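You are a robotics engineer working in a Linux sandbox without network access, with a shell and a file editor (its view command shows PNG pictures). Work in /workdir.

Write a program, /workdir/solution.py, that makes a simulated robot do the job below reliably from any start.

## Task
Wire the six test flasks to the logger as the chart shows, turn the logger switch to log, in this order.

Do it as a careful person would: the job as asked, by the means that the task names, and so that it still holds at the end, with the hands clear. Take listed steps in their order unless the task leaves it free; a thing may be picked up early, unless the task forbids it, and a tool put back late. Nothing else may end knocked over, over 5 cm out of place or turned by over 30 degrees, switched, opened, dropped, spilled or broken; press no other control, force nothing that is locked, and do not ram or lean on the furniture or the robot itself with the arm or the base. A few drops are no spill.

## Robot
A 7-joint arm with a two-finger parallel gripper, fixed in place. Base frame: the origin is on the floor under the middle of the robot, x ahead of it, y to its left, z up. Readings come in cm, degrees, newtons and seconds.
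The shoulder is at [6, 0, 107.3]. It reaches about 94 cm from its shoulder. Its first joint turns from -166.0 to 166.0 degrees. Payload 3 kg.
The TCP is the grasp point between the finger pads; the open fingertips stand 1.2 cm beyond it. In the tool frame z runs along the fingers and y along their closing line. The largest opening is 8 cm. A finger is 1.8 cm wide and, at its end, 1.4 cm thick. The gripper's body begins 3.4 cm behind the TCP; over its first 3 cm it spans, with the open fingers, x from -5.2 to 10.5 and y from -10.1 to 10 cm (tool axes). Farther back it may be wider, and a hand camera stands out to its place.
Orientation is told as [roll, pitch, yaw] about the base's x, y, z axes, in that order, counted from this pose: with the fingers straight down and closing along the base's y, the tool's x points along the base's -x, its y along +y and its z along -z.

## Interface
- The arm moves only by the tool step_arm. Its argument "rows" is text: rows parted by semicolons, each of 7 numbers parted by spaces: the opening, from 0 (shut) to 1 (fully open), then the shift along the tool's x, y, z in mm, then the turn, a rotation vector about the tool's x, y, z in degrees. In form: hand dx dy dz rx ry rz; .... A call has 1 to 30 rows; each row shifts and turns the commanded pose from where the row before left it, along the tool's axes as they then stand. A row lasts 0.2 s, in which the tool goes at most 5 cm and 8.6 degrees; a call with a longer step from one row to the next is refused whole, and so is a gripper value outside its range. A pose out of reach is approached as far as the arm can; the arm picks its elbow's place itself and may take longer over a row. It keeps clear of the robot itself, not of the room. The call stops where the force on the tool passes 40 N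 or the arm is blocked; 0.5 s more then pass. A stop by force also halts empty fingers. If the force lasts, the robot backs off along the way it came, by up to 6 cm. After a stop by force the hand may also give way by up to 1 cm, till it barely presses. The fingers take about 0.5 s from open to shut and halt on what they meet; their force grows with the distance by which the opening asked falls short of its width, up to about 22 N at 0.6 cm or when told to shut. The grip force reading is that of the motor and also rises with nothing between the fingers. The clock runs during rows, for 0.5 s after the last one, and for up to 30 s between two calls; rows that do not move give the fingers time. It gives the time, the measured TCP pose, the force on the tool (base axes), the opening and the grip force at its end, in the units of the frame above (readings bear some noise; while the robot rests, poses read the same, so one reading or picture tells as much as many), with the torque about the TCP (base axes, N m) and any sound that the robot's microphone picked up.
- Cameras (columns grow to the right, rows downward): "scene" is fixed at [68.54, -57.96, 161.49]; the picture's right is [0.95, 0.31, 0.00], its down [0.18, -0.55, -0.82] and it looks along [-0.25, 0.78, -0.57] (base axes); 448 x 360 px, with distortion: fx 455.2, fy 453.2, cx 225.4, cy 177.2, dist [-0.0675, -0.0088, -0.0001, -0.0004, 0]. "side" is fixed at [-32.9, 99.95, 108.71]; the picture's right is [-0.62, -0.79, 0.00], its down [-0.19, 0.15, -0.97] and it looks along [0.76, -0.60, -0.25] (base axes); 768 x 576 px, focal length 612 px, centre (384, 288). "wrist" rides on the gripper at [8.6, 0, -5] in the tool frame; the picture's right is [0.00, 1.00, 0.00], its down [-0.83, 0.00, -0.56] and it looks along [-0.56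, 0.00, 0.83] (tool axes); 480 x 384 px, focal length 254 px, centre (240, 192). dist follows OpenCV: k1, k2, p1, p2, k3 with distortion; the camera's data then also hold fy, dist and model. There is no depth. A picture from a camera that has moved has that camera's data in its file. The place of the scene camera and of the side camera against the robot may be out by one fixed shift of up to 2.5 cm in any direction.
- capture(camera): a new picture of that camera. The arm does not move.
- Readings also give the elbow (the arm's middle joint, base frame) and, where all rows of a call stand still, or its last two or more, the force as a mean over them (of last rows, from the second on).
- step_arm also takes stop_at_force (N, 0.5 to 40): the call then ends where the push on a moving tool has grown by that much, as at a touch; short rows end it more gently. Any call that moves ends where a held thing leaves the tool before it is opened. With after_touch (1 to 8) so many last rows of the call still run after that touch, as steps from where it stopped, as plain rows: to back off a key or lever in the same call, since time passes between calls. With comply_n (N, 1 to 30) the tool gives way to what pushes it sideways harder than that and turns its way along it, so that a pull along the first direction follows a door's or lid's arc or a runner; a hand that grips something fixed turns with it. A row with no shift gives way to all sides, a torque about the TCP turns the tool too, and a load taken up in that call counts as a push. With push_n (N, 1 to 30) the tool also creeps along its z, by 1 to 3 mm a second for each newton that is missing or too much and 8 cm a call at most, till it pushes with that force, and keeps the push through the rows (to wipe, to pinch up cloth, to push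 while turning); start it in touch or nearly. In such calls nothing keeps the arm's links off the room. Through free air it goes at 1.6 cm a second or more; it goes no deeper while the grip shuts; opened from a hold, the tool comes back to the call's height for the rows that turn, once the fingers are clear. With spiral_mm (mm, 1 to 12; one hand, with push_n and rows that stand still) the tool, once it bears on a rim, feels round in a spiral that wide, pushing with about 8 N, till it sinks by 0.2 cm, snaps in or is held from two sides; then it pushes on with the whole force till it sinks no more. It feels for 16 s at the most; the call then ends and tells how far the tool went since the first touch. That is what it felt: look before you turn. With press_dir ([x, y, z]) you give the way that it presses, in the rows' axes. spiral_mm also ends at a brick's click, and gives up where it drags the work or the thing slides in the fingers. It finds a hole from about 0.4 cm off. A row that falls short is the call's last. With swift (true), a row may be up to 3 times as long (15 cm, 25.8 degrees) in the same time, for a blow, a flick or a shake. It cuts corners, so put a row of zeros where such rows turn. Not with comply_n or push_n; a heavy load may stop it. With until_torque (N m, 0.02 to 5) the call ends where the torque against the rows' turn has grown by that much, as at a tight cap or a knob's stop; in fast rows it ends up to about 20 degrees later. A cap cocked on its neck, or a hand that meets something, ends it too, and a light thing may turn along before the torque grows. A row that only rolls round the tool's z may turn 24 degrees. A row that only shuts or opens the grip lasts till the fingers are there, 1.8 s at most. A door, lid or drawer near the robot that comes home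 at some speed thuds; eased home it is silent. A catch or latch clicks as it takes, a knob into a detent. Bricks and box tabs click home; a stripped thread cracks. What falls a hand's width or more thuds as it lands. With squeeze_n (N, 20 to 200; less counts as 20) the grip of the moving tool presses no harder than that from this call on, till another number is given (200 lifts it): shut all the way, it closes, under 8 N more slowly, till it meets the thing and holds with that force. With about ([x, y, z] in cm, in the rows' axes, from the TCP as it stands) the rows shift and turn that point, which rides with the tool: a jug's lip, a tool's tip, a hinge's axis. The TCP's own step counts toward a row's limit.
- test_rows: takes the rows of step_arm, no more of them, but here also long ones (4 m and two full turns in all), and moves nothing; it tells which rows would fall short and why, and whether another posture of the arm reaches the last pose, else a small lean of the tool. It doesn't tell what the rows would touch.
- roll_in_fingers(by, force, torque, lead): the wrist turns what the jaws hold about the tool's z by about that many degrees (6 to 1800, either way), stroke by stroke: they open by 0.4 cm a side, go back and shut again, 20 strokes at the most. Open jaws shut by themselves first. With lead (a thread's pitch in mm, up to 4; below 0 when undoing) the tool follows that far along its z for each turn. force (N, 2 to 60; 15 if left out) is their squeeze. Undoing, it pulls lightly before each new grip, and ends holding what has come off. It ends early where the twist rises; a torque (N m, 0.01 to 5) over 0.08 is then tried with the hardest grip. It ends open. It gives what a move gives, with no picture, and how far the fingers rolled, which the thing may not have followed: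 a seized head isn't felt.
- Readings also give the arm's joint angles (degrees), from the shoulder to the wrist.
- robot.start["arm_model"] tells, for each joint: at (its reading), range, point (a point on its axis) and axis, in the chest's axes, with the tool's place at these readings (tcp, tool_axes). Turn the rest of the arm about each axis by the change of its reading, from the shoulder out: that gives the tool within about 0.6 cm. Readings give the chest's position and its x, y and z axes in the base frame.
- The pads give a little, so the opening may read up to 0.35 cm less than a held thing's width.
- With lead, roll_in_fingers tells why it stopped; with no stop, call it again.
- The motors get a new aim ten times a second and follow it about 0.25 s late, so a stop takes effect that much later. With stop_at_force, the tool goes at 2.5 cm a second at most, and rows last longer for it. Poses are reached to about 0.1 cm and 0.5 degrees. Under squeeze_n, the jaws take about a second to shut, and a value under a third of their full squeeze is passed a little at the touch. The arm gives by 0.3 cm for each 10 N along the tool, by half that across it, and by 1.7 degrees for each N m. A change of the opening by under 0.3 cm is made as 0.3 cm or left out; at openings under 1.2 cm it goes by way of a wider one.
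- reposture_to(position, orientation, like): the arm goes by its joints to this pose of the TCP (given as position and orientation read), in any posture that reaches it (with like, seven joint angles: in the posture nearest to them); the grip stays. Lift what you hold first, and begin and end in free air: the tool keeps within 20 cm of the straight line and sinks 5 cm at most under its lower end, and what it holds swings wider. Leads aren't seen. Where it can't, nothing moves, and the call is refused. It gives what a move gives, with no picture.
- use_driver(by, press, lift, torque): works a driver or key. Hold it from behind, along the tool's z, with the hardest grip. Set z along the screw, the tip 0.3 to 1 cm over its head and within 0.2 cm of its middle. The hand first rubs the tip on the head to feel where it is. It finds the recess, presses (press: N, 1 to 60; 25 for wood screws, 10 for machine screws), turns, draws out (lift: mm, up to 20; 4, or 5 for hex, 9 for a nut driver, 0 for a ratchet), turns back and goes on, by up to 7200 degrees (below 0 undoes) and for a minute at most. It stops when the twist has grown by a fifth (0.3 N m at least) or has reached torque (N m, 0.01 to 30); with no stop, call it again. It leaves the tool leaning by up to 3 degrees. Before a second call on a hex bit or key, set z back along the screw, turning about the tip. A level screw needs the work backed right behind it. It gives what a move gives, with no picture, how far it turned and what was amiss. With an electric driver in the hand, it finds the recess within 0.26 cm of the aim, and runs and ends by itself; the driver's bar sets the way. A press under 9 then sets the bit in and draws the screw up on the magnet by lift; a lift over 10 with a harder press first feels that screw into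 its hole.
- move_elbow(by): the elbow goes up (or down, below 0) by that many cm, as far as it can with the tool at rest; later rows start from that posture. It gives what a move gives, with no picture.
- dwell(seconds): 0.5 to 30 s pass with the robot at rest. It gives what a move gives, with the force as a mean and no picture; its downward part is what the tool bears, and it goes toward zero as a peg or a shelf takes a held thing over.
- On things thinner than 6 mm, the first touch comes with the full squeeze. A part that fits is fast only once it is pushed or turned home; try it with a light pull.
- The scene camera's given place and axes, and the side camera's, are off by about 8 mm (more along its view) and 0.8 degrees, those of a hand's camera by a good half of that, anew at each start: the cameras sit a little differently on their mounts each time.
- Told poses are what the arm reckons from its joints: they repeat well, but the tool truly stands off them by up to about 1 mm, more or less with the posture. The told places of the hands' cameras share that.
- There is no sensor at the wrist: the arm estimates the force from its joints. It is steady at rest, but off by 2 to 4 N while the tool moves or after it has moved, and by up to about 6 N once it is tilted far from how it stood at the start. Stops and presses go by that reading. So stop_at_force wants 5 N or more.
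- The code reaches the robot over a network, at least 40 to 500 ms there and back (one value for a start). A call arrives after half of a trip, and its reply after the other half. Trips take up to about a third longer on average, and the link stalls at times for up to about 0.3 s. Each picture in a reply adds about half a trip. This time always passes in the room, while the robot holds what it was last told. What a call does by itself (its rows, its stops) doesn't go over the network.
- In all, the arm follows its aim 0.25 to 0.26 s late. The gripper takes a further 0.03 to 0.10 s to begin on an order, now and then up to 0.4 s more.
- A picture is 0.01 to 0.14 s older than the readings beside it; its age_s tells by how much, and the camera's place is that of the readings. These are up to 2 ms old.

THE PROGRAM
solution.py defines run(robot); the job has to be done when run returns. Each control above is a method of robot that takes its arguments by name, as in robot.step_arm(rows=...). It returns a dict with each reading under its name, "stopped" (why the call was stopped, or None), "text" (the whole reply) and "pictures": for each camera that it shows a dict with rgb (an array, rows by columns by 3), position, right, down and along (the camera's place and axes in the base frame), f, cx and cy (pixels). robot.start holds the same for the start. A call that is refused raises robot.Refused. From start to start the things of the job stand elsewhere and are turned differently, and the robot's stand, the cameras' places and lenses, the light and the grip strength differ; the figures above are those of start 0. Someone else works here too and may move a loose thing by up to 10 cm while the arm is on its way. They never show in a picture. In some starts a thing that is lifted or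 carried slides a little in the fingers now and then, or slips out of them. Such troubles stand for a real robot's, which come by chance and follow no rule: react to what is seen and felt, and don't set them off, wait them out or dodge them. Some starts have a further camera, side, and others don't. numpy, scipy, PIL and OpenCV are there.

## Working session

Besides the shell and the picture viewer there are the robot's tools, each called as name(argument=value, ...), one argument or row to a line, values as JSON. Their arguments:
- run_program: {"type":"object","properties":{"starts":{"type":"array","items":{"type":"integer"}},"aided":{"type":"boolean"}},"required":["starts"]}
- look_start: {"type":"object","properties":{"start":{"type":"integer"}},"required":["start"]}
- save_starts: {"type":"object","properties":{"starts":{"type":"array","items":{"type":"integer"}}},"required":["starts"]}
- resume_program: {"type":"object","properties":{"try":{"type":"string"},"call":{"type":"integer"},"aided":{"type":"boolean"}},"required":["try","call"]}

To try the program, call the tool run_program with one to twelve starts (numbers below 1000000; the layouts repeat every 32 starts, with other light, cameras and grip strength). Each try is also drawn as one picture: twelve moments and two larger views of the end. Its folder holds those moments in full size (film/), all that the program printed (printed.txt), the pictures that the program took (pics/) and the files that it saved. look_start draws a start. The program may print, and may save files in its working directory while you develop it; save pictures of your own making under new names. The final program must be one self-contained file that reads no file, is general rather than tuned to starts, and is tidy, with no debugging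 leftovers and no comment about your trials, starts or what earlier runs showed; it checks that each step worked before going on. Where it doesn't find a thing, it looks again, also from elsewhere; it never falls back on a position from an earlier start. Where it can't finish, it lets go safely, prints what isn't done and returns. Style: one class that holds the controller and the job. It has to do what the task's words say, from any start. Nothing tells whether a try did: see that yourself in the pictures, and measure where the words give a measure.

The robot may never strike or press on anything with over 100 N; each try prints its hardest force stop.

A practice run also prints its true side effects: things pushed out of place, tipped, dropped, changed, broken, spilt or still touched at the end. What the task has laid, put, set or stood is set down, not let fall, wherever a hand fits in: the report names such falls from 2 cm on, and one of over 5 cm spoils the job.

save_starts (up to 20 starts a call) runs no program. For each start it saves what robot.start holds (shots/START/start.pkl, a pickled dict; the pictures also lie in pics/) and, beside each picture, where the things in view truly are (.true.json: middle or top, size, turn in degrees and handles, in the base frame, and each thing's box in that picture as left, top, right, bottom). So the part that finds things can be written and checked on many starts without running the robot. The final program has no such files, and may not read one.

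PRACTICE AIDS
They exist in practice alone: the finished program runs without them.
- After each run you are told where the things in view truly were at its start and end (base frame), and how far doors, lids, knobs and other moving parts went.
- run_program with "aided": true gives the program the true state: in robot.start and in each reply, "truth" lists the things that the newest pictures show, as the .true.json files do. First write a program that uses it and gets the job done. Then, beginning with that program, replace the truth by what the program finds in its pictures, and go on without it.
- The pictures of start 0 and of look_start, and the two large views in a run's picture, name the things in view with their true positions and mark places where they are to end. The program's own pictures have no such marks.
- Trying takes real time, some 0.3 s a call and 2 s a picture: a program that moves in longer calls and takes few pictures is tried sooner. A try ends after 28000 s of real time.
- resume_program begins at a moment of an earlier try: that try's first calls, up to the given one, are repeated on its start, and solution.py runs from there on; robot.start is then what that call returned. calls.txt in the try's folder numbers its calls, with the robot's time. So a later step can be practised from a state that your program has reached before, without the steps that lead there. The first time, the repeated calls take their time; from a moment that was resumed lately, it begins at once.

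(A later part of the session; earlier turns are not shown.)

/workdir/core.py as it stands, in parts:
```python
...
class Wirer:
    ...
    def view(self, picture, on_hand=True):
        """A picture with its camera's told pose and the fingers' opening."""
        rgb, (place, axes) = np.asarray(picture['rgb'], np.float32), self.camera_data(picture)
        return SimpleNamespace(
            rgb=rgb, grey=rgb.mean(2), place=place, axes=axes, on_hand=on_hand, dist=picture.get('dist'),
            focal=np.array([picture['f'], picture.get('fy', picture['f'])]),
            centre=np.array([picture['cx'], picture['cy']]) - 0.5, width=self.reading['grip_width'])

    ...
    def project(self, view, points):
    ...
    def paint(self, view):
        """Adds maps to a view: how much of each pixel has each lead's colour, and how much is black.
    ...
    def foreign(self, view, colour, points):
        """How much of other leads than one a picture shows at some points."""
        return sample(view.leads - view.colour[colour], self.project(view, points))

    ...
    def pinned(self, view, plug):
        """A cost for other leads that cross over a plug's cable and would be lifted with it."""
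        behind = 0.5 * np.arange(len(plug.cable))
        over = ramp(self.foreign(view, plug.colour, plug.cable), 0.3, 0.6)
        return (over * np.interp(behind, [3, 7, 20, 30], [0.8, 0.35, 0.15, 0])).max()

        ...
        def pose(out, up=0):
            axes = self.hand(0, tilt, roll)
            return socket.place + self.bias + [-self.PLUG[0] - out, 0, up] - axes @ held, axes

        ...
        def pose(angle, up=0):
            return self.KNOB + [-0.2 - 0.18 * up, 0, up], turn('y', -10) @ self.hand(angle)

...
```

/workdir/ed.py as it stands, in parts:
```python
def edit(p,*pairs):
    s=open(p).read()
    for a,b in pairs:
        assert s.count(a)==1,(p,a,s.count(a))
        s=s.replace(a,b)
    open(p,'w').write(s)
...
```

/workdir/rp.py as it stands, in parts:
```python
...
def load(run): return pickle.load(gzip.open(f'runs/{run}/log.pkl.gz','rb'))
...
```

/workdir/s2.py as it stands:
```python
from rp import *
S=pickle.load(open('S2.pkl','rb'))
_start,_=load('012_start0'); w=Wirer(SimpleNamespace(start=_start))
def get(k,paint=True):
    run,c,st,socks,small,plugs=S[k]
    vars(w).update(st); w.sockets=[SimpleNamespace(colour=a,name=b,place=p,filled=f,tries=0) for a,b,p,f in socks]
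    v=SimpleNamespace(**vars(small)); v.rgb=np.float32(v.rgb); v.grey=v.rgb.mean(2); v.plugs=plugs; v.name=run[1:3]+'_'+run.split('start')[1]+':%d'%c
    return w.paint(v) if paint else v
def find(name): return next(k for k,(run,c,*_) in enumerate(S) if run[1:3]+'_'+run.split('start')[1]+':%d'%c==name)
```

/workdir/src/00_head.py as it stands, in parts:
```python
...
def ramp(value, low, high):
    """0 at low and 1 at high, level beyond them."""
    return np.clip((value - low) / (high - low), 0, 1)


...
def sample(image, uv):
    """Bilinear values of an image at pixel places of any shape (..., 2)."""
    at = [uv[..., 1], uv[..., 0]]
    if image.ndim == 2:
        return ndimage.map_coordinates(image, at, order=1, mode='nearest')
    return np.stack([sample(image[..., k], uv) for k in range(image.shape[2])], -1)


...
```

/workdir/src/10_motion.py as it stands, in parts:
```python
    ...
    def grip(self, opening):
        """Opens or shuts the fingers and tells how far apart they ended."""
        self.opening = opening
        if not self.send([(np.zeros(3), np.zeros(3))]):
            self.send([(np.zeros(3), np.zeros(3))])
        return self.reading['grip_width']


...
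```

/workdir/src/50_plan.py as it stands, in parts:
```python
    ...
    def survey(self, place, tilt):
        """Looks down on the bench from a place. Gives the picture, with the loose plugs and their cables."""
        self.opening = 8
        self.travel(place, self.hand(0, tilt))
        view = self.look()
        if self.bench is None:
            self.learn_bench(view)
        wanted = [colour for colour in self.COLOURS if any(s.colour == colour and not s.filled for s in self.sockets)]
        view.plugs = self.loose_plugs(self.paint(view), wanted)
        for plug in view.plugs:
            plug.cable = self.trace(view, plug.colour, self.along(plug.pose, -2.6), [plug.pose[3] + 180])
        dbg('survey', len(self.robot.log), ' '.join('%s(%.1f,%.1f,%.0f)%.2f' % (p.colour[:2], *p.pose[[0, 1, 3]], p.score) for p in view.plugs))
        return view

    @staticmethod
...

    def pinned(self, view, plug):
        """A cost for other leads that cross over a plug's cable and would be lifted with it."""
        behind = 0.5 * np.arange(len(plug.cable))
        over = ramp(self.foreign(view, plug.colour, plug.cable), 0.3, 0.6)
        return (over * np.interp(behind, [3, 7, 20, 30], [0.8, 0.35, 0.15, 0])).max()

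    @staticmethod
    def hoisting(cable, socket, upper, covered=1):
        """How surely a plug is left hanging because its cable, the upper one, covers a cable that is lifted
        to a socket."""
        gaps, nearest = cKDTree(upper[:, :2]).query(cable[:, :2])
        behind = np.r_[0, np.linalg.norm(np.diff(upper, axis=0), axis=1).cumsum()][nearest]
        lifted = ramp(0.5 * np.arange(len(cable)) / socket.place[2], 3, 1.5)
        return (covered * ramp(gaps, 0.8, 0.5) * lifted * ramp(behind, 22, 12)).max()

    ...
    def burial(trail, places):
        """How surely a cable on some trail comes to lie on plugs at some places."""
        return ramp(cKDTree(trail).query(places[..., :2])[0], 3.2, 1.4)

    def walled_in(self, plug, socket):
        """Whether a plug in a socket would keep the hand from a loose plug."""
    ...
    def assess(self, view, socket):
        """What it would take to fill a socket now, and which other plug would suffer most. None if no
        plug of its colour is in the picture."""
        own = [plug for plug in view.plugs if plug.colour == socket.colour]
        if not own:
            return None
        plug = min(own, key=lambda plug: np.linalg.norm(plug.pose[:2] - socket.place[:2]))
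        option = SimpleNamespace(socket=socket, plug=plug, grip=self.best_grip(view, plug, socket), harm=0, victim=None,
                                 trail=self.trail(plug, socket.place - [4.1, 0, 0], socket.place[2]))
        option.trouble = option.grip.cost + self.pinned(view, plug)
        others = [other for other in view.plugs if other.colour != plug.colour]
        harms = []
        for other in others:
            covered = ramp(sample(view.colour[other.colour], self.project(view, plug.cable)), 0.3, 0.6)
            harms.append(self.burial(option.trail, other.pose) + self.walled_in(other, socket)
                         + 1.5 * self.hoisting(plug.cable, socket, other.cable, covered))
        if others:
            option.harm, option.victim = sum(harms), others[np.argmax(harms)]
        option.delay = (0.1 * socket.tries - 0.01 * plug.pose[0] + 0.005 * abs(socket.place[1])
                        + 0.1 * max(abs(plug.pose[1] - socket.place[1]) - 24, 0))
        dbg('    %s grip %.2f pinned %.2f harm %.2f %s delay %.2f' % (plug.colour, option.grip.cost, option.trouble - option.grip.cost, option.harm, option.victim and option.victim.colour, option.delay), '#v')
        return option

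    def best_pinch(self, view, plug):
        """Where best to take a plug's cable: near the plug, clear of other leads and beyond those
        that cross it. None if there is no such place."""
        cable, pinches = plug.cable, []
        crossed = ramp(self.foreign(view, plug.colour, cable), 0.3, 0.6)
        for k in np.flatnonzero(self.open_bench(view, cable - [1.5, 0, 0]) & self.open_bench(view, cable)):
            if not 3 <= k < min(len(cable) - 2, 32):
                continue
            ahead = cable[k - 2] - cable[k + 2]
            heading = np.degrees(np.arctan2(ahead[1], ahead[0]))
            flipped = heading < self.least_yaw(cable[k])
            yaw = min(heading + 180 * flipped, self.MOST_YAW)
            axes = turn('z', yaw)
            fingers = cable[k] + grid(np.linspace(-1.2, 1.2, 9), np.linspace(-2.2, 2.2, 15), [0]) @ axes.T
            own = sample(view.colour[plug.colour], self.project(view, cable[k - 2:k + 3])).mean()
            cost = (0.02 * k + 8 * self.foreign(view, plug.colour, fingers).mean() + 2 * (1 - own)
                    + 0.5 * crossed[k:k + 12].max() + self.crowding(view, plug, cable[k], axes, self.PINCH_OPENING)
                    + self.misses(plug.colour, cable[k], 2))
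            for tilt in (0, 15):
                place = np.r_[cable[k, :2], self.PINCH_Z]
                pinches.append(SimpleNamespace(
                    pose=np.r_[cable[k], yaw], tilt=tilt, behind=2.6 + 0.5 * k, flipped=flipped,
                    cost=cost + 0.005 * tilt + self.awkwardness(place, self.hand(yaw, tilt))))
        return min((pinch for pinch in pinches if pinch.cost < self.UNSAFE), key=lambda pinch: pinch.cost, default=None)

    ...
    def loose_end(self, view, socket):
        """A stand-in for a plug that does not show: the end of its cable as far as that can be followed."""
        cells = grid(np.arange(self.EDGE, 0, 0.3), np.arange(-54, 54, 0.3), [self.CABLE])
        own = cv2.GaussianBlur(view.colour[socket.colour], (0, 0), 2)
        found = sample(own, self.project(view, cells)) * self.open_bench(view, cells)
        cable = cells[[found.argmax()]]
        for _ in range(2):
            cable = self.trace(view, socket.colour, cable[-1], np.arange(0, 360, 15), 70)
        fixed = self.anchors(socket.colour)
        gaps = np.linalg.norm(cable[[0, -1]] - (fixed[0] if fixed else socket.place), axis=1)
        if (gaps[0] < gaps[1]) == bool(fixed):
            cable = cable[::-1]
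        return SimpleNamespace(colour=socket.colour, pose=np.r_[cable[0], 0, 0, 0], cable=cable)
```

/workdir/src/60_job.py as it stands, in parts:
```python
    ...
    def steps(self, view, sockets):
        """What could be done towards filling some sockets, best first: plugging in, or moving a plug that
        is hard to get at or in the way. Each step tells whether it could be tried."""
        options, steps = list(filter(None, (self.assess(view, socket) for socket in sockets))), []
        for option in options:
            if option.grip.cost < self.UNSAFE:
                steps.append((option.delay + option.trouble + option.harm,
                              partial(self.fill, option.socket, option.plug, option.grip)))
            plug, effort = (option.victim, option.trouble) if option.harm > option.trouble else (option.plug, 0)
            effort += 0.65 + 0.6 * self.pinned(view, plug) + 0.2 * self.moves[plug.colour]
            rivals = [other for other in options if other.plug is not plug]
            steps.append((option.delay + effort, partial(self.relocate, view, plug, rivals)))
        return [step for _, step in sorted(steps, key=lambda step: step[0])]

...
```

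```bash
cd /workdir && cat src/10_motion.py src/20_camera.py src/40_plugs.py src/47_cables.py && cat build.sh && cat t28.py && cat ed.py summ.py
```

```text
    # ---------------------------------------------------------------- motion

    def measured(self):
        """The TCP's place and axes in the base frame."""
        axes = Rotation.from_euler('xyz', self.reading['orientation'], degrees=True).as_matrix()
        return np.array(self.reading['position'], float), axes @ self.FINGERS_DOWN

    def tool(self):
        """The TCP's place and axes in the rig frame."""
        place, axes = self.measured()
        return (place - self.origin) @ self.axes, self.axes.T @ axes

    def hand(self, yaw=0.0, tilt=0.0, roll=0.0):
        """Tool axes in the rig frame; tilt swings the fingertips ahead, roll to the left."""
        return turn('z', yaw) @ turn('x', roll) @ turn('y', -tilt) @ self.FINGERS_DOWN

    def stretch(self, place, axes):
        """The least distance from shoulder to wrist that a tool pose needs."""
        flange = self.origin + self.axes @ (place - 20.7 * axes[:, 2]) - self.SHOULDER
        along = flange @ self.axes @ axes[:, 2]
        return np.hypot(np.sqrt(max(flange @ flange - along ** 2, 0)) - 8.8, along)

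    def bearing(self, place):
        """The direction of a point of the rig frame from the shoulder, in the base frame."""
        x, y, _ = self.origin + self.axes @ place - self.SHOULDER
        return np.degrees(np.arctan2(y, x))

    def least_yaw(self, place):
        """How far clockwise the last joint lets the hand turn at a place."""
        return self.bearing(place) - self.rig_pose()[3] - 105

    def headroom(self, place, axes, retreat=0):
        """How far the hand stays from the logger, the flask racks and the plugs that stick in them, in
        a tool pose and while it draws back from there along its fingers."""
        solids = np.array([*self.SOLIDS, *(socket.place + [[-4.1, -1.3, -0.65], [0, 1.3, 0.65]]
                                           for socket in self.sockets if socket.filled)])
        swept = (self.HAND[:, None] - grid([0], [0], np.arange(retreat + 1))).reshape(-1, 3)
        points = (place + swept @ axes.T)[:, None]
        return np.maximum(solids[:, 0] - points, points - solids[:, 1]).max(2).min()

    def send(self, rows, **options):
        """Runs rows of (shift in cm, turn), both in tool axes. Tells whether they all ran."""
        for first in range(0, len(rows), 30):
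            part = rows[first:first + 30]
            text = '; '.join(' '.join(f'{v:.4f}' for v in (min(self.opening / 8, 1), *shift * 10, *rotation))
                             for shift, rotation in part)
            self.reading = self.robot.step_arm(rows=text, **options)
            self.heard.update(sound for sound in ('snap', 'click') if sound in str(self.reading.get('heard')))
            place, axes = self.aim
            for shift, rotation in part:
                place = place + axes @ shift
                axes = axes @ Rotation.from_rotvec(rotation, degrees=True).as_matrix()
            self.aim = place, axes
            if self.reading['stopped']:
                self.aim = self.measured()
                return False
        return True

    def move(self, *poses, step=4.0, swing=7.0, settle=False, **options):
        """Goes in straight lines through tool poses (place, axes) of the rig frame. With settle,
        the arm comes to full rest, and later moves count from where it then stands."""
        rows, (place, axes) = [], self.aim
        for goal, goal_axes in poses:
            goal, goal_axes = self.origin + self.axes @ np.asarray(goal, float), self.axes @ goal_axes
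            rotation = Rotation.from_matrix(axes.T @ goal_axes).as_rotvec(degrees=True)
            count = int(max(np.linalg.norm(goal - place) / step, np.linalg.norm(rotation) / swing)) + 1
            for k in range(count):
                now = axes @ Rotation.from_rotvec(rotation * k / count, degrees=True).as_matrix()
                rows.append((now.T @ (goal - place) / count, rotation / count))
            place, axes = goal, goal_axes
        arrived = self.send(rows + [(np.zeros(3), np.zeros(3))] * 2 * settle, **options)
        if settle:
            self.aim = self.measured()
        return arrived

    def shift(self, by, **options):
        """Shifts the commanded pose by a vector of the rig frame."""
        place, axes = self.aim
        return self.move(((place - self.origin) @ self.axes + by, self.axes.T @ axes), **options)

    def grip(self, opening):
        """Opens or shuts the fingers and tells how far apart they ended."""
        self.opening = opening
        if not self.send([(np.zeros(3), np.zeros(3))]):
            self.send([(np.zeros(3), np.zeros(3))])
        return self.reading['grip_width']


    def straighten(self, place, axes):
        """Brings the arm back to the posture with the elbow on top, if it has strayed from that or from a
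        pose in free air. The camera's calibration holds for that posture."""
        if abs(self.reading['joint angles'][2]) < 30 and np.linalg.norm(self.tool()[0] - place) < 1:
            return
        bearing, place = self.bearing(place), self.origin + self.axes @ place
        angles = Rotation.from_matrix(self.axes @ axes @ self.FINGERS_DOWN).as_euler('xyz', degrees=True)
        dbg('  straighten', len(self.robot.log), np.rint(self.reading['joint angles']))
        with suppress(self.robot.Refused):
            self.reading = self.robot.reposture_to(position=place.tolist(), orientation=angles.tolist(),
                                                   like=[bearing, 10, 0, 130, 0, 50, wrap(bearing - angles[2])])
            self.aim = self.measured()
        dbg('    ->', np.rint(self.reading['joint angles']), self.measured()[0] - place)

    def travel(self, place, axes):
        """Goes to a pose above the rig by way of free air."""
        here, held = self.tool()
        way = [(here - held[:, 2] * (20 - here[2]) / -held[2, 2], held)] if here[2] < 19 else []
        if self.move(*way, (place, axes), settle=True):
            self.straighten(place, axes)
    # ---------------------------------------------------------------- cameras

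    @staticmethod
    def camera_data(picture):
        left, _, right = np.linalg.svd(np.array([picture[k] for k in ('right', 'down', 'along')], float).T)
        return np.array(picture['position'], float), left @ right

    def view(self, picture, on_hand=True):
        """A picture with its camera's told pose and the fingers' opening."""
        rgb, (place, axes) = np.asarray(picture['rgb'], np.float32), self.camera_data(picture)
        return SimpleNamespace(
            rgb=rgb, grey=rgb.mean(2), place=place, axes=axes, on_hand=on_hand, dist=picture.get('dist'),
            focal=np.array([picture['f'], picture.get('fy', picture['f'])]),
            centre=np.array([picture['cx'], picture['cy']]) - 0.5, width=self.reading['grip_width'])

    def look(self, camera='wrist'):
        return self.view(self.robot.capture(camera=camera)['pictures'][camera], camera == 'wrist')

    def camera(self, view):
        """The camera's place and axes in the rig frame, with its mounting error taken out."""
        place, axes = view.place, view.axes
        if view.on_hand:
            place = place + axes @ self.mount[:3]
            axes = axes @ Rotation.from_rotvec(self.mount[3:], degrees=True).as_matrix()
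        return (place - self.origin) @ self.axes, self.axes.T @ axes

    def tool_of(self, view):
        """The tool's pose in the rig frame when a picture was taken."""
        place, axes = self.tool_in_camera
        return (view.place + view.axes @ place - self.origin) @ self.axes, self.axes.T @ view.axes @ axes

    def project(self, view, points):
        place, axes = self.camera(view)
        local = (points - place) @ axes
        flat = local[..., :2] / np.maximum(local[..., 2:], 0.5)
        if view.dist is not None:
            r2 = np.minimum((flat ** 2).sum(-1, keepdims=True), 1)
            flat = flat * (1 + view.dist[0] * r2 + view.dist[1] * r2 ** 2)
        return flat * view.focal + view.centre

    def pixels_per_cm(self, view, point):
        place, axes = self.camera(view)
        return view.focal[0] / max((point - place) @ axes[:, 2], 1)

    def on_plane(self, view, uv, axis, value):
        """Where the wrist camera's rays meet the plane on which one rig coordinate has a value."""
        place, axes = self.camera(view)
        flat = (np.asarray(uv, float) - view.centre) / view.focal
        rays = np.concatenate([flat, np.ones_like(flat[..., :1])], -1) @ axes.T
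        return place + rays * ((value - place[axis]) / rays[..., axis])[..., None]

    @staticmethod
    def inside(view, uv, margin=0):
        size = np.array(view.grey.shape[::-1])
        return np.all((uv >= margin) & (uv <= size - 1 - margin), -1)


    # ---------------------------------------------------------------- seeing plugs and cables

    def learn_bench(self, view):
        """Takes the bench's colour, against which all other colours are judged."""
        uv = self.project(view, grid(np.arange(-22, -2, 0.5), np.arange(-25, 25, 0.5), [0]))
        self.bench = np.median(sample(view.rgb, uv[self.inside(view, uv)]), 0)

    def paint(self, view):
        """Adds maps to a view: how much of each pixel has each lead's colour, and how much is black.
        A pixel is taken for a blend of one colour with the bench's, in more or less light."""
        def features(rgb, oddness):
            log = np.log(rgb + 25)
            return np.c_[log - 0.8 * log.mean(1, keepdims=True), oddness]

        tints = np.array([*self.COLOURS.values(), self.BLACK])
        kind, share, light = grid(range(len(tints)), np.linspace(0, 1, 11), np.linspace(-1.1, 0.3, 15)).T
        plain, tinted = (np.minimum((self.bench + 2) * tint * np.exp(light)[:, None] - 2, 255)
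                         for tint in (1, tints[kind.astype(int)]))
        blends = plain + (tinted - plain) * share[:, None]
        pixels = cv2.GaussianBlur(view.rgb, (0, 0), 0.7).reshape(-1, 3)
        oddness = np.maximum(-0.06 * light, 0.25 * light)
        nearest = cKDTree(features(blends, oddness)).query(features(pixels, 0 * pixels[:, 0]))[1]
        kind, share = (values[nearest].reshape(view.grey.shape) for values in (kind, share))
        votes = [cv2.GaussianBlur(share ** 2 * (kind == k), (0, 0), 0.9) for k in range(len(tints))]
        kind, share = np.argmax(votes, 0), np.float32(ramp(share, 0.25, 0.75))
        *maps, view.black = (share * (kind == k) for k in range(len(tints)))
        view.colour, view.leads = dict(zip(self.COLOURS, maps)), sum(maps)
        return view

    def outline(self, view, centres, axes):
        """Pixel places, outward normals and weights along the outlines of plug bodies in several poses."""
        half = self.PLUG - self.PLUG_ROUNDING
        signs = np.array([np.roll([0, first, second], k) for k, count in enumerate((7, 3, 3))
                          for first in (-1, 1) for second in (-1, 1) for _ in range(count)])
        spread = np.concatenate([np.tile(np.linspace(-1, 1, 2 * count + 1)[1::2], 4) for count in (7, 3, 3)])
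        ways = 1 - np.abs(signs)
        points = centres[:, None] + np.einsum('nij,kj->nki', axes, (signs + ways * spread[:, None]) * half)
        uv = self.project(view, points)
        along = self.project(view, points + 0.1 * np.einsum('nij,kj->nki', axes, ways)) - uv
        length = np.linalg.norm(along, axis=2) + 1e-9
        normals = along[..., ::-1] * [1, -1] / length[..., None]
        normals *= np.sign(((uv - self.project(view, centres)[:, None]) * normals).sum(2, keepdims=True))
        eye = np.einsum('ni,nij->nj', self.camera(view)[0] - centres, axes)
        on_outline = (signs * eye[:, None] > half).sum(2) == 1
        uv = uv + normals * self.PLUG_ROUNDING * self.pixels_per_cm(view, centres[0])
        return uv, normals, on_outline * length * self.inside(view, uv, 1)

    def plug_scores(self, view, colour, poses, reach):
        """How well plugs in these poses (x, y, z, yaw, pitch, roll) fit the edges of a colour."""
        uv, normals, weights = self.outline(view, poses[:, :3], self.plug_axes(poses))
        found = view.colour[colour]
        contrast = sum(sample(found, uv - k * reach * normals) - sample(found, uv + k * reach * normals)
                       for k in (0.4, 1))
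        return (contrast * weights).sum(1) / (2 * weights.sum(1) + 1e-9)

    @staticmethod
    def plug_axes(poses):
        return Rotation.from_euler('ZYX', poses[..., 3:] * [1, -1, 1], degrees=True).as_matrix()

    def fit_plug(self, views, colour, pose, spread):
        """The plug pose near a given one that fits some pictures best, and its score; spread is how far to search."""
        random, scale = np.random.default_rng(0), self.pixels_per_cm(views[0], pose[:3])
        poses = np.array([pose], float)
        for shrink in (1, 0.5, 0.25, 0.12, 0.06, 0.03):
            tried = poses[random.integers(len(poses), size=260 * len(views) ** 2)]
            poses = np.vstack([poses, tried + random.uniform(-1, 1, tried.shape) * spread * shrink])
            reach = max(0.45 * shrink * scale, 1.8)
            scores = np.mean([self.plug_scores(view, colour, poses, reach) for view in views], 0)
            poses = poses[np.argsort(-scores)[:6]]
        return poses[0], scores.max()

    def open_bench(self, view, points):
        """Which points are over the bench, beside the rig, and in plain sight of the camera."""
        each = points[..., None, :]
        on_rig = np.all((each > self.SOLIDS[:, 0] - 0.2) & (each < self.SOLIDS[:, 1] + 0.2), -1)
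        return (~on_rig.any(-1) & (points[..., 0] > self.EDGE) & ((points[..., 0] < 0) | (np.abs(points[..., 1]) > 42))
                & self.inside(view, self.project(view, points), 2) & ~self.hidden(view, points))

    def loose_colour(self, view, colour, cells):
        """How much a picture shows of a colour at some points of the open bench, leaving out plugs in sockets."""
        found = sample(view.colour[colour], self.project(view, cells)) * self.open_bench(view, cells)
        for socket in self.sockets:
            if socket.filled and socket.colour == colour:
                plug = self.project(view, socket.place - grid([1, 2.5, 4, 5.5], [0], [0]))
                for behind in self.on_plane(view, plug, 2, self.PLUG[2]):
                    found[np.linalg.norm(cells - behind, axis=-1) < 1.5] = 0
        return found

    def loose_plugs(self, view, colours):
        """The plugs of some colours that lie on the bench in a picture."""
        xs, ys = np.arange(self.EDGE, 8, 0.2), np.arange(-56, 56, 0.2)
        cells, plugs = grid(xs, ys, [self.PLUG[2]]).reshape(len(xs), len(ys), 3), []
        for colour in colours:
            blobs = cv2.GaussianBlur(self.loose_colour(view, colour, cells), (0, 0), 3.2)
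            peaks = (blobs > 0.3) & (blobs >= cv2.dilate(blobs, np.ones((9, 9))))
            found = [self.read_plug([view], colour, np.r_[centre, 0, 0, 0], [0.8, 0.8, 0, 90, 0, 0])
                     for centre in cells[peaks][np.argsort(-blobs[peaks])[:6]]]
            for plug in sorted(filter(None, found), key=lambda plug: -plug.score):
                if all(np.linalg.norm(plug.pose[:3] - other.pose[:3]) > 1.2 for other in plugs):
                    plugs.append(plug)
        return plugs

    def hanging_plug(self, views, colour, side):
        """The plug of a colour at whatever height and slant, from pictures taken side by side, or None."""
        cells, votes = grid(np.arange(-26, -1.5, 0.35), side + np.arange(-20, 20, 0.35), np.arange(0.6, 13, 0.5)), 0
        for view in views:
            pixels = np.dstack(np.indices(view.grey.shape)[::-1])
            found = self.loose_colour(view, colour, self.on_plane(view, pixels, 2, self.PLUG[2]))
            votes = votes + sample(cv2.GaussianBlur(found, (0, 0), 5), self.project(view, cells))
        return self.read_plug(views, colour, np.r_[cells[votes.argmax()], 0, 0, 0], [0.8, 0.8, 1, 90, 70, 45])

    def coverage(self, view, colour, pose):
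        """How much of a plug's body in some pose shows a colour."""
        body = pose[:3] + grid([-1.1, -0.4, 0.4, 1.1], [-0.4, 0.4], [0.2]) @ self.plug_axes(pose).T
        return sample(view.colour[colour], self.project(view, body)).mean()

    def read_plug(self, views, colour, pose, spread):
        """The plug that some pictures show near a pose, or None. Its black sleeve and its cable tell the
        tail from the pin."""
        pose, score = self.fit_plug(views, colour, pose, np.array(spread))
        way, tails = self.plug_axes(pose)[:, 0], np.zeros(2)
        for view, (end, sense) in product(views, enumerate((1, -1))):
            sleeve, cable = (self.project(view, pose[:3] - sense * np.outer(along, way))
                             for along in ([2.0, 2.2, 2.4], [3.0, 3.3, 3.6]))
            tails[end] += (ramp(sample(view.grey, sleeve) / self.bench.mean(), 0.95, 0.6).mean()
                           + sample(view.colour[colour], cable).mean()) / len(views)
        way = way if tails[0] >= tails[1] else -way
        pose[3:] = np.degrees([np.arctan2(way[1], way[0]), np.arcsin(way[2]), 0])
        whole = self.inside(views[0], self.project(views[0], pose[:3] + np.outer([-2.6, 2.6], way)), 4).all()
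        if len(views) > 1: dbg('   fit', pose, score, tails, whole, '#v')  # dev
        covered = np.mean([self.coverage(view, colour, pose) for view in views])
        if whole and score > 0.4 and tails.max() > 0.6 and covered > 0.5:
            return SimpleNamespace(colour=colour, pose=pose, score=score)
        return None

    def hidden(self, view, points):
        """Which points lie behind the fingers in a wrist picture."""
        if not view.on_hand:
            return np.zeros(points.shape[:-1], bool)
        (place, axes), eye = self.tool_of(view), self.camera(view)[0]
        eye, local = (eye - place) @ axes, (points - place) @ axes
        reach = (eye[0] - 1.0) / np.maximum(eye[0] - local[..., 0], 1e-3)
        _, aside, along = np.moveaxis(eye + (local - eye) * reach[..., None], -1, 0)
        flare = np.maximum(-along, 0) * 0.9
        off_finger = np.abs(np.abs(aside) - view.width / 2 - 0.55 - flare / 2)
        return (reach < 1) & (along < 1.7) & (off_finger < 1.1 + flare / 2)

    def trace(self, view, colour, start, headings, length=45):
        """Follows a cable over the bench from a point, also where it passes under other leads. Gives
        points 0.5 cm apart."""
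        own = cv2.GaussianBlur(view.colour[colour], (0, 0), 1.0)
        bends = np.array([-26, -15, -6, 0, 6, 15, 26])
        headings = np.array(headings, float)
        paths, gains = np.tile(np.r_[start[:2], self.CABLE], (len(headings), 1, 1)), np.zeros((len(headings), 1))
        for _ in range(2 * length):
            parents = np.repeat(np.arange(len(paths)), len(bends))
            bend = np.tile(bends, len(paths))
            headings = headings[parents] + bend
            angles = np.radians(headings)
            points = paths[parents, -1] + 0.5 * np.c_[np.cos(angles), np.sin(angles), 0 * angles]
            uv = self.project(view, points)
            support = np.maximum(sample(own, uv), 0.25 * sample(view.leads, uv)) * self.inside(view, uv)
            total = gains[parents, -1] + support - 0.3 - (bend / 55) ** 2
            order = np.argsort(-total)
            cells = np.rint(np.c_[points[:, :2] / 0.15, headings / 12][order])
            distinct = np.unique(cells, axis=0, return_index=True)[1]
            kept = order[np.sort(distinct)[:120]]
            paths = np.hstack([paths[parents[kept]], points[kept, None]])
            headings, gains = headings[kept], np.c_[gains[parents[kept]], total[kept]]
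        return paths[0, :gains[0].argmax() + 1]
#!/bin/bash
# build.sh main  -> solution.py
cd /workdir
if [ "$1" = final ]; then cat src/[0-9]*.py src/main_final.py | grep -v -E '^\s*dbg\(|# dev$' | python3 -c "
import re,sys
sys.stdout.write(re.sub(r'\n\n\n+(    \S)', r'\n\n\1', sys.stdin.read()))" > solution.py
else cat src/[0-9]*.py src/dev.py src/main_$1.py > solution.py; fi
(cat src/[0-9]*.py; echo; echo 'def dbg(*a): pass') > core.py
python3 -m py_compile solution.py
import glob,re,sys
# what became of the other plugs after each action
def parse(f):
    S=[]
    for l in open(f):
        if l.startswith('survey'): S.append(dict(call=int(l.split()[1]),pl=re.findall(r'(\w\w)\(([-\d.]+),([-\d.]+),([-\d.]+)\)',l),opt={},act=None,notes=[]))
        elif S:
            m=re.match(r'\s+(\w+) grip (\S+) pinned (\S+) harm (\S+) (\w+) delay (\S+)',l)
            if m: S[-1]['opt'][m[1]]=(float(m[2]),float(m[3]),float(m[4]),m[5],float(m[6]))
            elif l.startswith('--') and not S[-1]['act']: S[-1]['act']=('FILL',l.split()[1],l.split()[2])
            elif re.match(r'\s+(TOW|PARK)',l) and not S[-1]['act']: S[-1]['act']=(l.split()[0],l.split()[1],'')
            elif re.search('BAD|SNAG|LOST',l): S[-1]['notes'].append(l.split()[0])
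    return S
if __name__=='__main__':
  for f in sorted(sum((glob.glob(f'runs/{a}_*/dbg.txt') for a in sys.argv[2:]),[])):
    S=parse(f)
    if len(S)>45: S=S[:8]
    for a,b in zip(S,S[1:]):
        if not a['act'] or a['act'][1] not in a['opt']: continue
        k,c,where=a['act']; g,p,h,v,d=a['opt'][c]
        if sys.argv[1]=='fill' and k=='FILL' and (h>0.3 or p>0.2) and len(a['opt'])>1:
            others=' '.join('%s %.1f/%.1f>%s'%(o[:2],*a['opt'][o][:2],'%.1f/%.1f'%b['opt'][o][:2] if o in b['opt'] else 'GONE') for o in a['opt'] if o!=c and (o==v or o not in b['opt'] or sum(b['opt'][o][:2])-sum(a['opt'][o][:2])>0.4))
            print(f[6:8]+f[14:-8].rjust(4),a['call'],where[0],c[:2],'g%.1f p%.1f h%.1f'%(g,p,h),'|',others)
        if sys.argv[1]=='move' and k!='FILL':
            best=lambda s:min((sum(o[:3]) for o in s['opt'].values()),default=9)
            print(f[6:8]+f[14:-8].rjust(4),a['call'],k[0],c[:2],'g%.1f p%.1f'%(g,p),'> '+('g%.1f p%.1f'%b['opt'][c][:2] if c in b['opt'] else 'GONE'),'best %.1f>%.1f'%(best(a),best(b)),*a['notes'])
def edit(p,*pairs):
    s=open(p).read()
    for a,b in pairs:
        assert s.count(a)==1,(p,a,s.count(a))
        s=s.replace(a,b)
    open(p,'w').write(s)
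def between(p,a,b,new):
    s=open(p).read(); i=s.index(a); j=s.index(b,i) if b else len(s)
    open(p,'w').write(s[:i]+new+s[j:])
import sys,glob,re
# summ.py run-number : one line a start plus anomalies
for d in sorted(glob.glob(f'runs/{sys.argv[1]}_start*'),key=lambda d:int(d.split('start')[1])):
    L=[re.sub(' +',' ',l.rstrip()).replace('stopped in row ','').replace('the force on the tool passed its limit','F') for l in open(d+'/dbg.txt')]; out=[]; cur=''
    for l in L:
        if l.startswith('--'):
            cur='@%s '%last+' '.join(l.split()[1:6]).replace('channel ','').replace('flask ','').replace('try ','t'); m=re.search(r"'cost': ([\d.]+)",l)
            if m and float(m.group(1))>0.5: out.append(cur+' cost '+m.group(1))
        elif l.startswith('chart') and 'r01' not in l or l.startswith('chart') and set(l.split()[2:])!=set('r01 o54 y12 g20 b35 w43'.split()): out.append(l)
        elif re.match(r' (PARK|TOW|UNSEEN|STEREO)',l): cur=' '.join(l.split()[:2]); out.append('@%s'%last+l[:100])
        elif l.startswith('survey'): last=l.split()[1]
        elif re.match(r' (BAD|LOST|SPIRAL|[A-Z]{3})',l): out.append(cur+':'+l[:70])
        elif l.startswith(' hover') and 'None' in l: out.append(cur+':'+l[:24])
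        elif l.startswith(' [stop') and not re.search('changed by|sank|torque grew',l): out.append(cur+':'+l[:75])
        elif l.startswith('knob') and 'click' not in l and not re.match(r'knob at \d+ (-?[036]|-90|-87|-93) ',l): out.append(l[:90])
        elif l.startswith('inspect') and 'EMPTY' in l: out.append(l)
    print(d.split('/')[1],[l for l in L if l.startswith('RESULT')], open(d+'/printed.txt').read().strip()[-200:].replace('All six flasks are wired and the logger is switched to LOG.','ok'))
    out=[o for o in out if not re.search(r'PARK \w+ \[|TOW \w+ \[',o) or len(sys.argv)>3]
    for o in out[:int(sys.argv[2]) if len(sys.argv)>2 else 12]: print('    ',o)
```

```bash
cd /workdir && cp -r src src_020 && cat >> src/47_cables.py <<'EOF'

    @staticmethod
    def crossings(starts, ends, line):
        """Which of some straight stretches cross which pieces of a line, seen from above."""
        def cross(first, second):
            return first[..., 0] * second[..., 1] - first[..., 1] * second[..., 0]

        ways, pieces, gaps = (ends - starts)[:, None], np.diff(line, axis=0), line[:-1] - starts[..., None, :]
        shares = np.array([cross(gaps, pieces), cross(gaps, ways)]) / (cross(ways, pieces) + 1e-9)
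        return ((shares >= 0) & (shares < 1)).all(0)

    def interruption(self, view, plug, k):
        """How much a cable's colour is broken near its k-th point."""
        cable = plug.cable
        line = np.transpose([np.interp(k + np.arange(-4.5, 5.6, 0.2), range(len(cable)), values) for values in cable.T])
        aside = np.cross(line[-1] - line[0], [0, 0, 1]) / np.linalg.norm(line[-1] - line[0])
        strip = line[:, None] + np.outer(np.linspace(-0.3, 0.3, 9), aside)
        pixels = sample(np.sqrt(cv2.GaussianBlur(view.rgb, (0, 0), 0.5)), self.project(view, strip))
        expected = np.sqrt(np.minimum(self.bench * self.COLOURS[plug.colour], 255))
        own = np.median(pixels[range(len(line)), np.linalg.norm(pixels - expected, axis=2).argmin(1)], 0)
        return np.linalg.norm(pixels - own, axis=2).min(1)[15:36].max()

    def mark_covered(self, view, plug):
        """Notes for each point of a plug's cable how surely another lead lies over it. Of two cables that
        cross, the lower one is the one whose colour is broken more."""
        seen = ramp(self.foreign(view, plug.colour, plug.cable), 0.3, 0.6)
        crossed = np.zeros(len(seen))
        for other in view.plugs:
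            if other.colour != plug.colour:
                for k, m in np.argwhere(self.crossings(plug.cable[:-1], plug.cable[1:], other.cable)):
                    breaks = self.interruption(view, plug, k), self.interruption(view, other, m)
                    seen[max(k - 2, 0):k + 4] = 0
                    crossed[k:k + 2] = np.maximum(crossed[k:k + 2], ramp(breaks[0] / sum(breaks), 0.42, 0.55))
        plug.covered = np.maximum(seen, crossed)
EOF
./build.sh job && cat > t32.py <<'EOF'
from s2 import *
X=pickle.load(open('X.pkl','rb'))
r=np.array([x[5]/(x[5]+x[6]) for x in X]); print(np.histogram(r,np.arange(0,1.01,0.05))[0])
import time
ch=[]
for k in range(len(S)):
    v=get(k)
    for p in v.plugs:
        if len(p.cable)<2: print('short',v.name,p.colour)
        old=w.pinned(v,p); w.mark_covered(v,p)
        new=(p.covered*np.interp(0.5*np.arange(len(p.cable)),[3,7,20,30],[0.8,0.35,0.15,0])).max()
        ch.append((v.name,p.colour,old,new))
d=np.array([c[3]-c[2] for c in ch]); print(len(d),np.histogram(d,[-1,-.4,-.2,-.1,-.02,.02,.1,.2,.4,1])[0])
for c in ch:
    if abs(c[3]-c[2])>0.3: print(c[0],c[1],'%.2f>%.2f'%c[2:])
EOF
time python3 t32.py
```

```text
[ 9 45 41 25 10  9  3  4  0  1  2  3  1  2 10 19 39 41 15  1]
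1055 [   3    0    1    8 1004   11    8   16    4]
15_51:156 white 0.00>0.52
15_69:218 white 0.00>0.46
16_57:34 green 0.59>0.00
16_57:47 green 0.47>0.00
16_57:77 green 0.49>0.00
20_102:121 orange 0.12>0.69
20_102:138 orange 0.00>0.69
real	0m56.902s
user	0m55.504s
sys	0m1.520s
```

```bash
cd /workdir && cat > t33.py <<'EOF'
from s2 import *
import sys
tiles=[]
for a in sys.argv[1:]:
    n,c=a.split(','); v=get(find(n)); p=next(p for p in v.plugs if p.colour==c); w.mark_covered(v,p)
    uv=w.project(v,p.pose[:3]+turnz(p.pose[3])@[-3,0,0]) if False else w.project(v,p.cable[min(3,len(p.cable)-1)])
    s=3; im=cv2.resize(np.uint8(v.rgb),None,fx=s,fy=s,interpolation=cv2.INTER_CUBIC)
    for q,cv_ in zip(w.project(v,p.cable),p.covered):
        if cv_>0.4: cv2.circle(im,tuple(np.int32((q+.5)*s)),9,(255,0,255),1)
    im=np.pad(im,((200,200),(200,200),(0,0))); x,y=np.int32(uv*s)+200
    t=im[y-140:y+140,x-140:x+140].copy(); cv2.putText(t,a,(3,14),0,0.45,(255,255,255),1); tiles.append(t)
cv2.imwrite('m.png',np.hstack(tiles)[...,::-1])
EOF
python3 t33.py 15_51:156,white 16_57:34,green 20_102:121,orange 15_69:218,white
```

```text
(no output)
```

View /workdir/m.png

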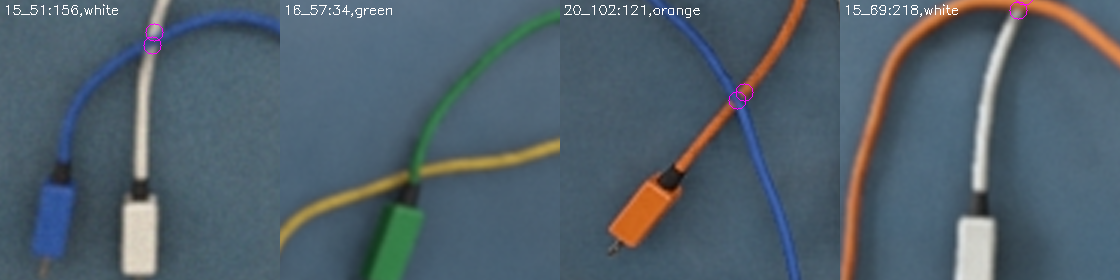

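```bash
cd /workdir && cat > t34.py <<'EOF'
from s2 import *
v=get(find('15_51:156'))
for p in v.plugs:
  for o in v.plugs:
    if o.colour!=p.colour:
      for k,m in np.argwhere(w.crossings(p.cable[:-1],p.cable[1:],o.cable)):
        print(p.colour,o.colour,k,m,w.interruption(v,p,k),w.interruption(v,o,m)); uv=w.project(v,p.cable[k])
x,y=np.int32(uv); cv2.imwrite('m.png',cv2.resize(np.uint8(v.rgb[y-20:y+20,x-30:x+30]),None,fx=8,fy=8,interpolation=cv2.INTER_NEAREST)[...,::-1])
EOF
python3 t34.py
```

```text
blue white 12 11 1.2245412 6.646024
white blue 11 12 6.646024 1.2245412
```

View /workdir/m.png

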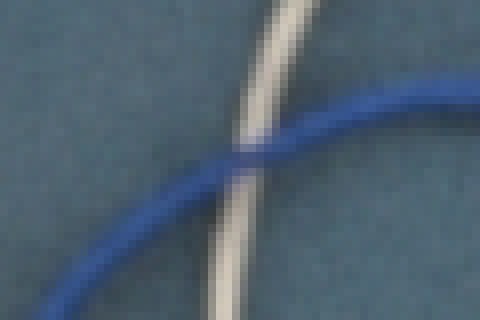

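```bash
cd /workdir && cat > e1.py <<'EOF'
from ed import *
edit('src/50_plan.py',
("""[plug.pose[3] + 180])
""","""[plug.pose[3] + 180])
        for plug in view.plugs:
            self.mark_covered(view, plug)
"""),
('''    def pinned(self, view, plug):
        """A cost for other leads that cross over a plug's cable and would be lifted with it."""
        behind = 0.5 * np.arange(len(plug.cable))
        over = ramp(self.foreign(view, plug.colour, plug.cable), 0.3, 0.6)
        return (over * np.interp(behind, [3, 7, 20, 30], [0.8, 0.35, 0.15, 0])).max()
''','''    @staticmethod
    def pinned(plug):
        """A cost for other leads that cross over a plug's cable and would be lifted with it."""
        behind = 0.5 * np.arange(len(plug.cable))
        return (plug.covered * np.interp(behind, [3, 7, 20, 30], [0.8, 0.35, 0.15, 0])).max()

    def tangling(self, view, plug, first, places):
        """How surely a lead that is carried by one point of its cable to some places is thereby hooked
        round a lead that lies over it."""
        cable, covered, costs = plug.cable[first:first + 40], plug.covered[first:first + 40], np.zeros(len(places))
        for other in view.plugs:
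            if other.colour != plug.colour:
                over = (covered * (cKDTree(other.cable).query(cable)[0] < 0.8)).max()
                costs += over * self.crossings(cable[0], places, np.r_[[other.pose[:3]], other.cable]).any(1)
        return costs
'''),
("option.grip.cost + self.pinned(view, plug)","option.grip.cost + self.pinned(plug)"),
("""        harms = []
        for other in others:
            covered = ramp(sample(view.colour[other.colour], self.project(view, plug.cable)), 0.3, 0.6)
            harms.append(self.burial(option.trail, other.pose) + self.walled_in(other, socket)
                         + 1.5 * self.hoisting(plug.cable, socket, other.cable, covered))
""","""        harms = [self.burial(option.trail, other.pose) + self.walled_in(other, socket)
                 + 1.5 * self.hoisting(plug.cable, socket, other.cable, plug.covered) for other in others]
"""),
("""        crossed = ramp(self.foreign(view, plug.colour, cable), 0.3, 0.6)
""",""),
("0.5 * crossed[k:k + 12].max()","0.5 * plug.covered[k:k + 12].max()"),
("""        return SimpleNamespace(colour=socket.colour, pose=np.r_[cable[0], 0, 0, 0], cable=cable)""",
"""        end = SimpleNamespace(colour=socket.colour, pose=np.r_[cable[0], 0, 0, 0], cable=cable)
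        self.mark_covered(view, end)
        return end"""),
)
edit('src/60_job.py',("grip.cost + self.pinned(view, plug)","grip.cost + self.pinned(plug)"),("0.6 * self.pinned(view, plug)","0.6 * self.pinned(plug)"))
edit('s2.py',("    return w.paint(v) if paint else v","""    if not paint: return v
    w.paint(v)
    for p in v.plugs: w.mark_covered(v,p)
    return v"""))
EOF
python3 e1.py && ./build.sh job && grep -v '#v' runs/020_start124/dbg.txt | grep -E '^survey|^--|TOW|PARK|SNAG|BAD|UNSEEN' | cut -c1-170 | head -40; cat t17.py
```

```text
survey 19 re(-12.6,3.9,-10)0.75 or(-16.0,-3.0,2)0.69 ye(-9.4,0.2,-6)0.70 gr(-11.1,11.5,-1)0.80 bl(-3.7,-12.1,-18)0.72 wh(-6.8,-8.1,4)0.76
-- green channel 1 try 0 {'tilt': 12.0, 'ahead': -0.5, 'aside': 0.0, 'opening': 2.4, 'cost': 0.1}
survey 35 re(-12.6,4.0,-9)0.75 or(-15.9,-3.0,1)0.67 ye(-9.3,0.2,-6)0.70 bl(-3.6,-12.1,-17)0.70 wh(-6.8,-8.1,0)0.77
  PARK blue [ -3.61 -12.12 -16.84] [-10. -15.] 0.19 0.18
survey 47 re(-12.6,3.9,-12)0.76 or(-16.0,-3.0,1)0.68 ye(-9.4,0.2,-6)0.71 bl(-10.0,-14.8,-5)0.78 wh(-6.8,-8.0,5)0.75
-- white channel 4 try 0 {'tilt': 12.0, 'ahead': -0.5, 'aside': 0.0, 'opening': 2.4, 'cost': 0.0}
survey 63 re(-12.6,3.9,-11)0.76 or(-16.0,-3.0,2)0.67 ye(-9.4,0.1,-7)0.71 bl(-5.4,-13.2,-22)0.71
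-- blue channel 6 try 0 {'tilt': 12.0, 'ahead': -0.5, 'aside': 0.0, 'opening': 2.4, 'cost': 0.02}
survey 80 re(-12.6,4.0,-11)0.76 or(-15.9,-3.0,2)0.66 ye(-9.4,0.2,-6)0.72
-- orange channel 5 try 0 {'tilt': 12.0, 'ahead': -0.5, 'aside': 0.0, 'opening': 2.4, 'cost': 0.1}
survey 96 re(-12.6,3.9,-11)0.74 ye(-9.4,0.2,-6)0.72
  TOW red [-12.59   3.93 -11.23] [-18.  -3.] [-16.63   4.62  -6.73] 4.1 0.1 0.13
survey 107 re(-18.0,-4.5,-23)0.71 ye(-16.4,-1.5,2)0.63
  TOW red [-17.97  -4.49 -22.65] [-17.   3.] [-23.99  -1.81 -30.15] 6.6 0.8 1.19
survey 118 re(-17.0,2.8,3)0.62 ye(-16.0,4.6,18)0.65
  TOW yellow [-16.02   4.64  18.12] [-17.  -1.] [-24.68   2.02   6.12] 9.1 1.32 2.51
survey 130 re(-18.4,-1.6,-15)0.64 ye(-17.0,0.1,19)0.53
  TOW red [-18.44  -1.6  -15.26] [-21.   4.] [-22.34  -0.37 -18.26] 4.1 0.81 2.33
survey 141 re(-20.8,3.3,-9)0.54 ye(-20.1,5.2,16)0.55
  TOW red [-20.8    3.29  -9.25] [-21.  -4.] [-24.86   3.69  -7.02] 4.1 0.47 2.79
survey 152 re(-21.2,-5.0,-17)0.65 ye(-20.4,-2.7,17)0.56
  PARK yellow [-20.36  -2.7   16.58] [-15.   0.] 1.67 2.28
  BAD GRIP 2.13 0.9
survey 166 re(-21.3,-4.9,-18)0.66 ye(-20.3,-2.7,14)0.56
  TOW yellow [-20.33  -2.72  13.6 ] [-15.   0.] [-24.85  -3.44  -4.4 ] 4.6 2.45 2.98
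survey 177 re(-16.0,-2.2,-23)0.69 ye(-14.7,0.1,7)0.61
  TOW yellow [-14.7    0.11   6.88] [-15.   5.] [-26.89   1.46 -44.9 ] 12.6 1.08 1.41
survey 189 re(-16.3,5.6,3)0.62 ye(-15.9,7.8,32)0.61
  TOW red [-16.27   5.55   2.82] [-21.  -3.] [-20.35   5.43  10.33] 4.1 0.78 2.79
survey 200 re(-21.1,-3.9,-17)0.61 ye(-19.9,-1.5,23)0.55
  TOW red [-21.05  -3.94 -16.96] [-21.   3.] [-24.98  -2.83 -21.46] 4.1 0.54 2.08
survey 211 re(-21.0,2.4,-7)0.56 ye(-20.5,4.3,16)0.58
  TOW yellow [-20.51   4.28  15.92] [-18.  -3.] [-27.85   2.67  -3.58] 7.6 1.75 2.33
survey 222 re(-18.6,-3.4,-1)0.60 ye(-18.0,-1.3,27)0.55
  TOW red [-18.57  -3.39  -0.86] [-18.   3.] [-24.16  -3.15 -11.36] 5.6 0.25 2.33
survey 233 re(-18.2,2.3,-4)0.59 ye(-17.6,4.1,17)0.63
  TOW yellow [-17.55   4.11  17.48] [-17.  -2.] [-27.38   2.44 -12.52] 10.1 2.04 2.55
survey 245 re(-18.0,-0.1,17)0.57 ye(-18.1,1.7,36)0.53
  TOW red [-17.96  -0.13  16.94] [-10.   8.] [-24.29  -1.95   7.94] 6.6 0.32 2.4
survey 256 re(-10.6,9.2,15)0.69 ye(-10.7,11.2,35)0.55
from rp import *
import sys,time
def state(run):
    """survey views with the sockets' state"""
    w,vs=calibrated(run); V={v.call:v for v in vs}; out={}
    CH={'red':(0,1),'yellow':(1,2),'green':(2,0),'blue':(3,5),'white':(4,3),'orange':(5,4)}
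    w.sockets=[SimpleNamespace(colour=c,name=n,place=p,filled=False,tries=0) for c,(f,k) in CH.items() for n,p in ((f'channel {k+1}',w.CHANNELS[k]),(f'flask {"ABCDEF"[f]}',w.FLASKS[f]))]
    done=set()
    for l in open(f'runs/{run}/dbg.txt'):
        if l.startswith('--'): cur=' '.join(l.split()[2:4])
        if l.rstrip().endswith('snap'): done.add(cur)
        if l.startswith('survey'):
            c=int(l.split()[1]); out[c]=(V[c],set(done))
            if w.bench is None: w.learn_bench(V[c])
    return w,out
def at(w,out,c):
    c=min(k for k in out if k>=c); v,done=out[c]
    for s in w.sockets: s.filled=s.name in done
    return w.paint(v)
if __name__=='__main__':
    ims=[];labs=[]
    for a in sys.argv[1:]:
        run,calls=a.split(':'); w,out=state(run)
        for c in calls.split(','):
            v=at(w,out,int(c)); im=bgr(v)
            wanted={s.colour for s in w.sockets if not s.filled}
            for p in w.loose_plugs(v,[k for k in w.COLOURS if k in wanted]):
                draw_plug(im,w,v,p.pose); t=time.time()
                path=w.trace(v,p.colour,p.pose[:3]-2.6*w.plug_axes(p.pose)[:,0],[p.pose[3]+180]); t=time.time()-t
                for u in w.project(v,path)[::2]: cv2.circle(im,tuple(np.rint(u).astype(int)),1,(255,0,255),-1)
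            ims.append(im[:300]); labs.append(run.split('start')[1]+':%d'%v.call)
    print(t); cv2.imwrite('v/a.png',mont(ims,3,1,labs))
```

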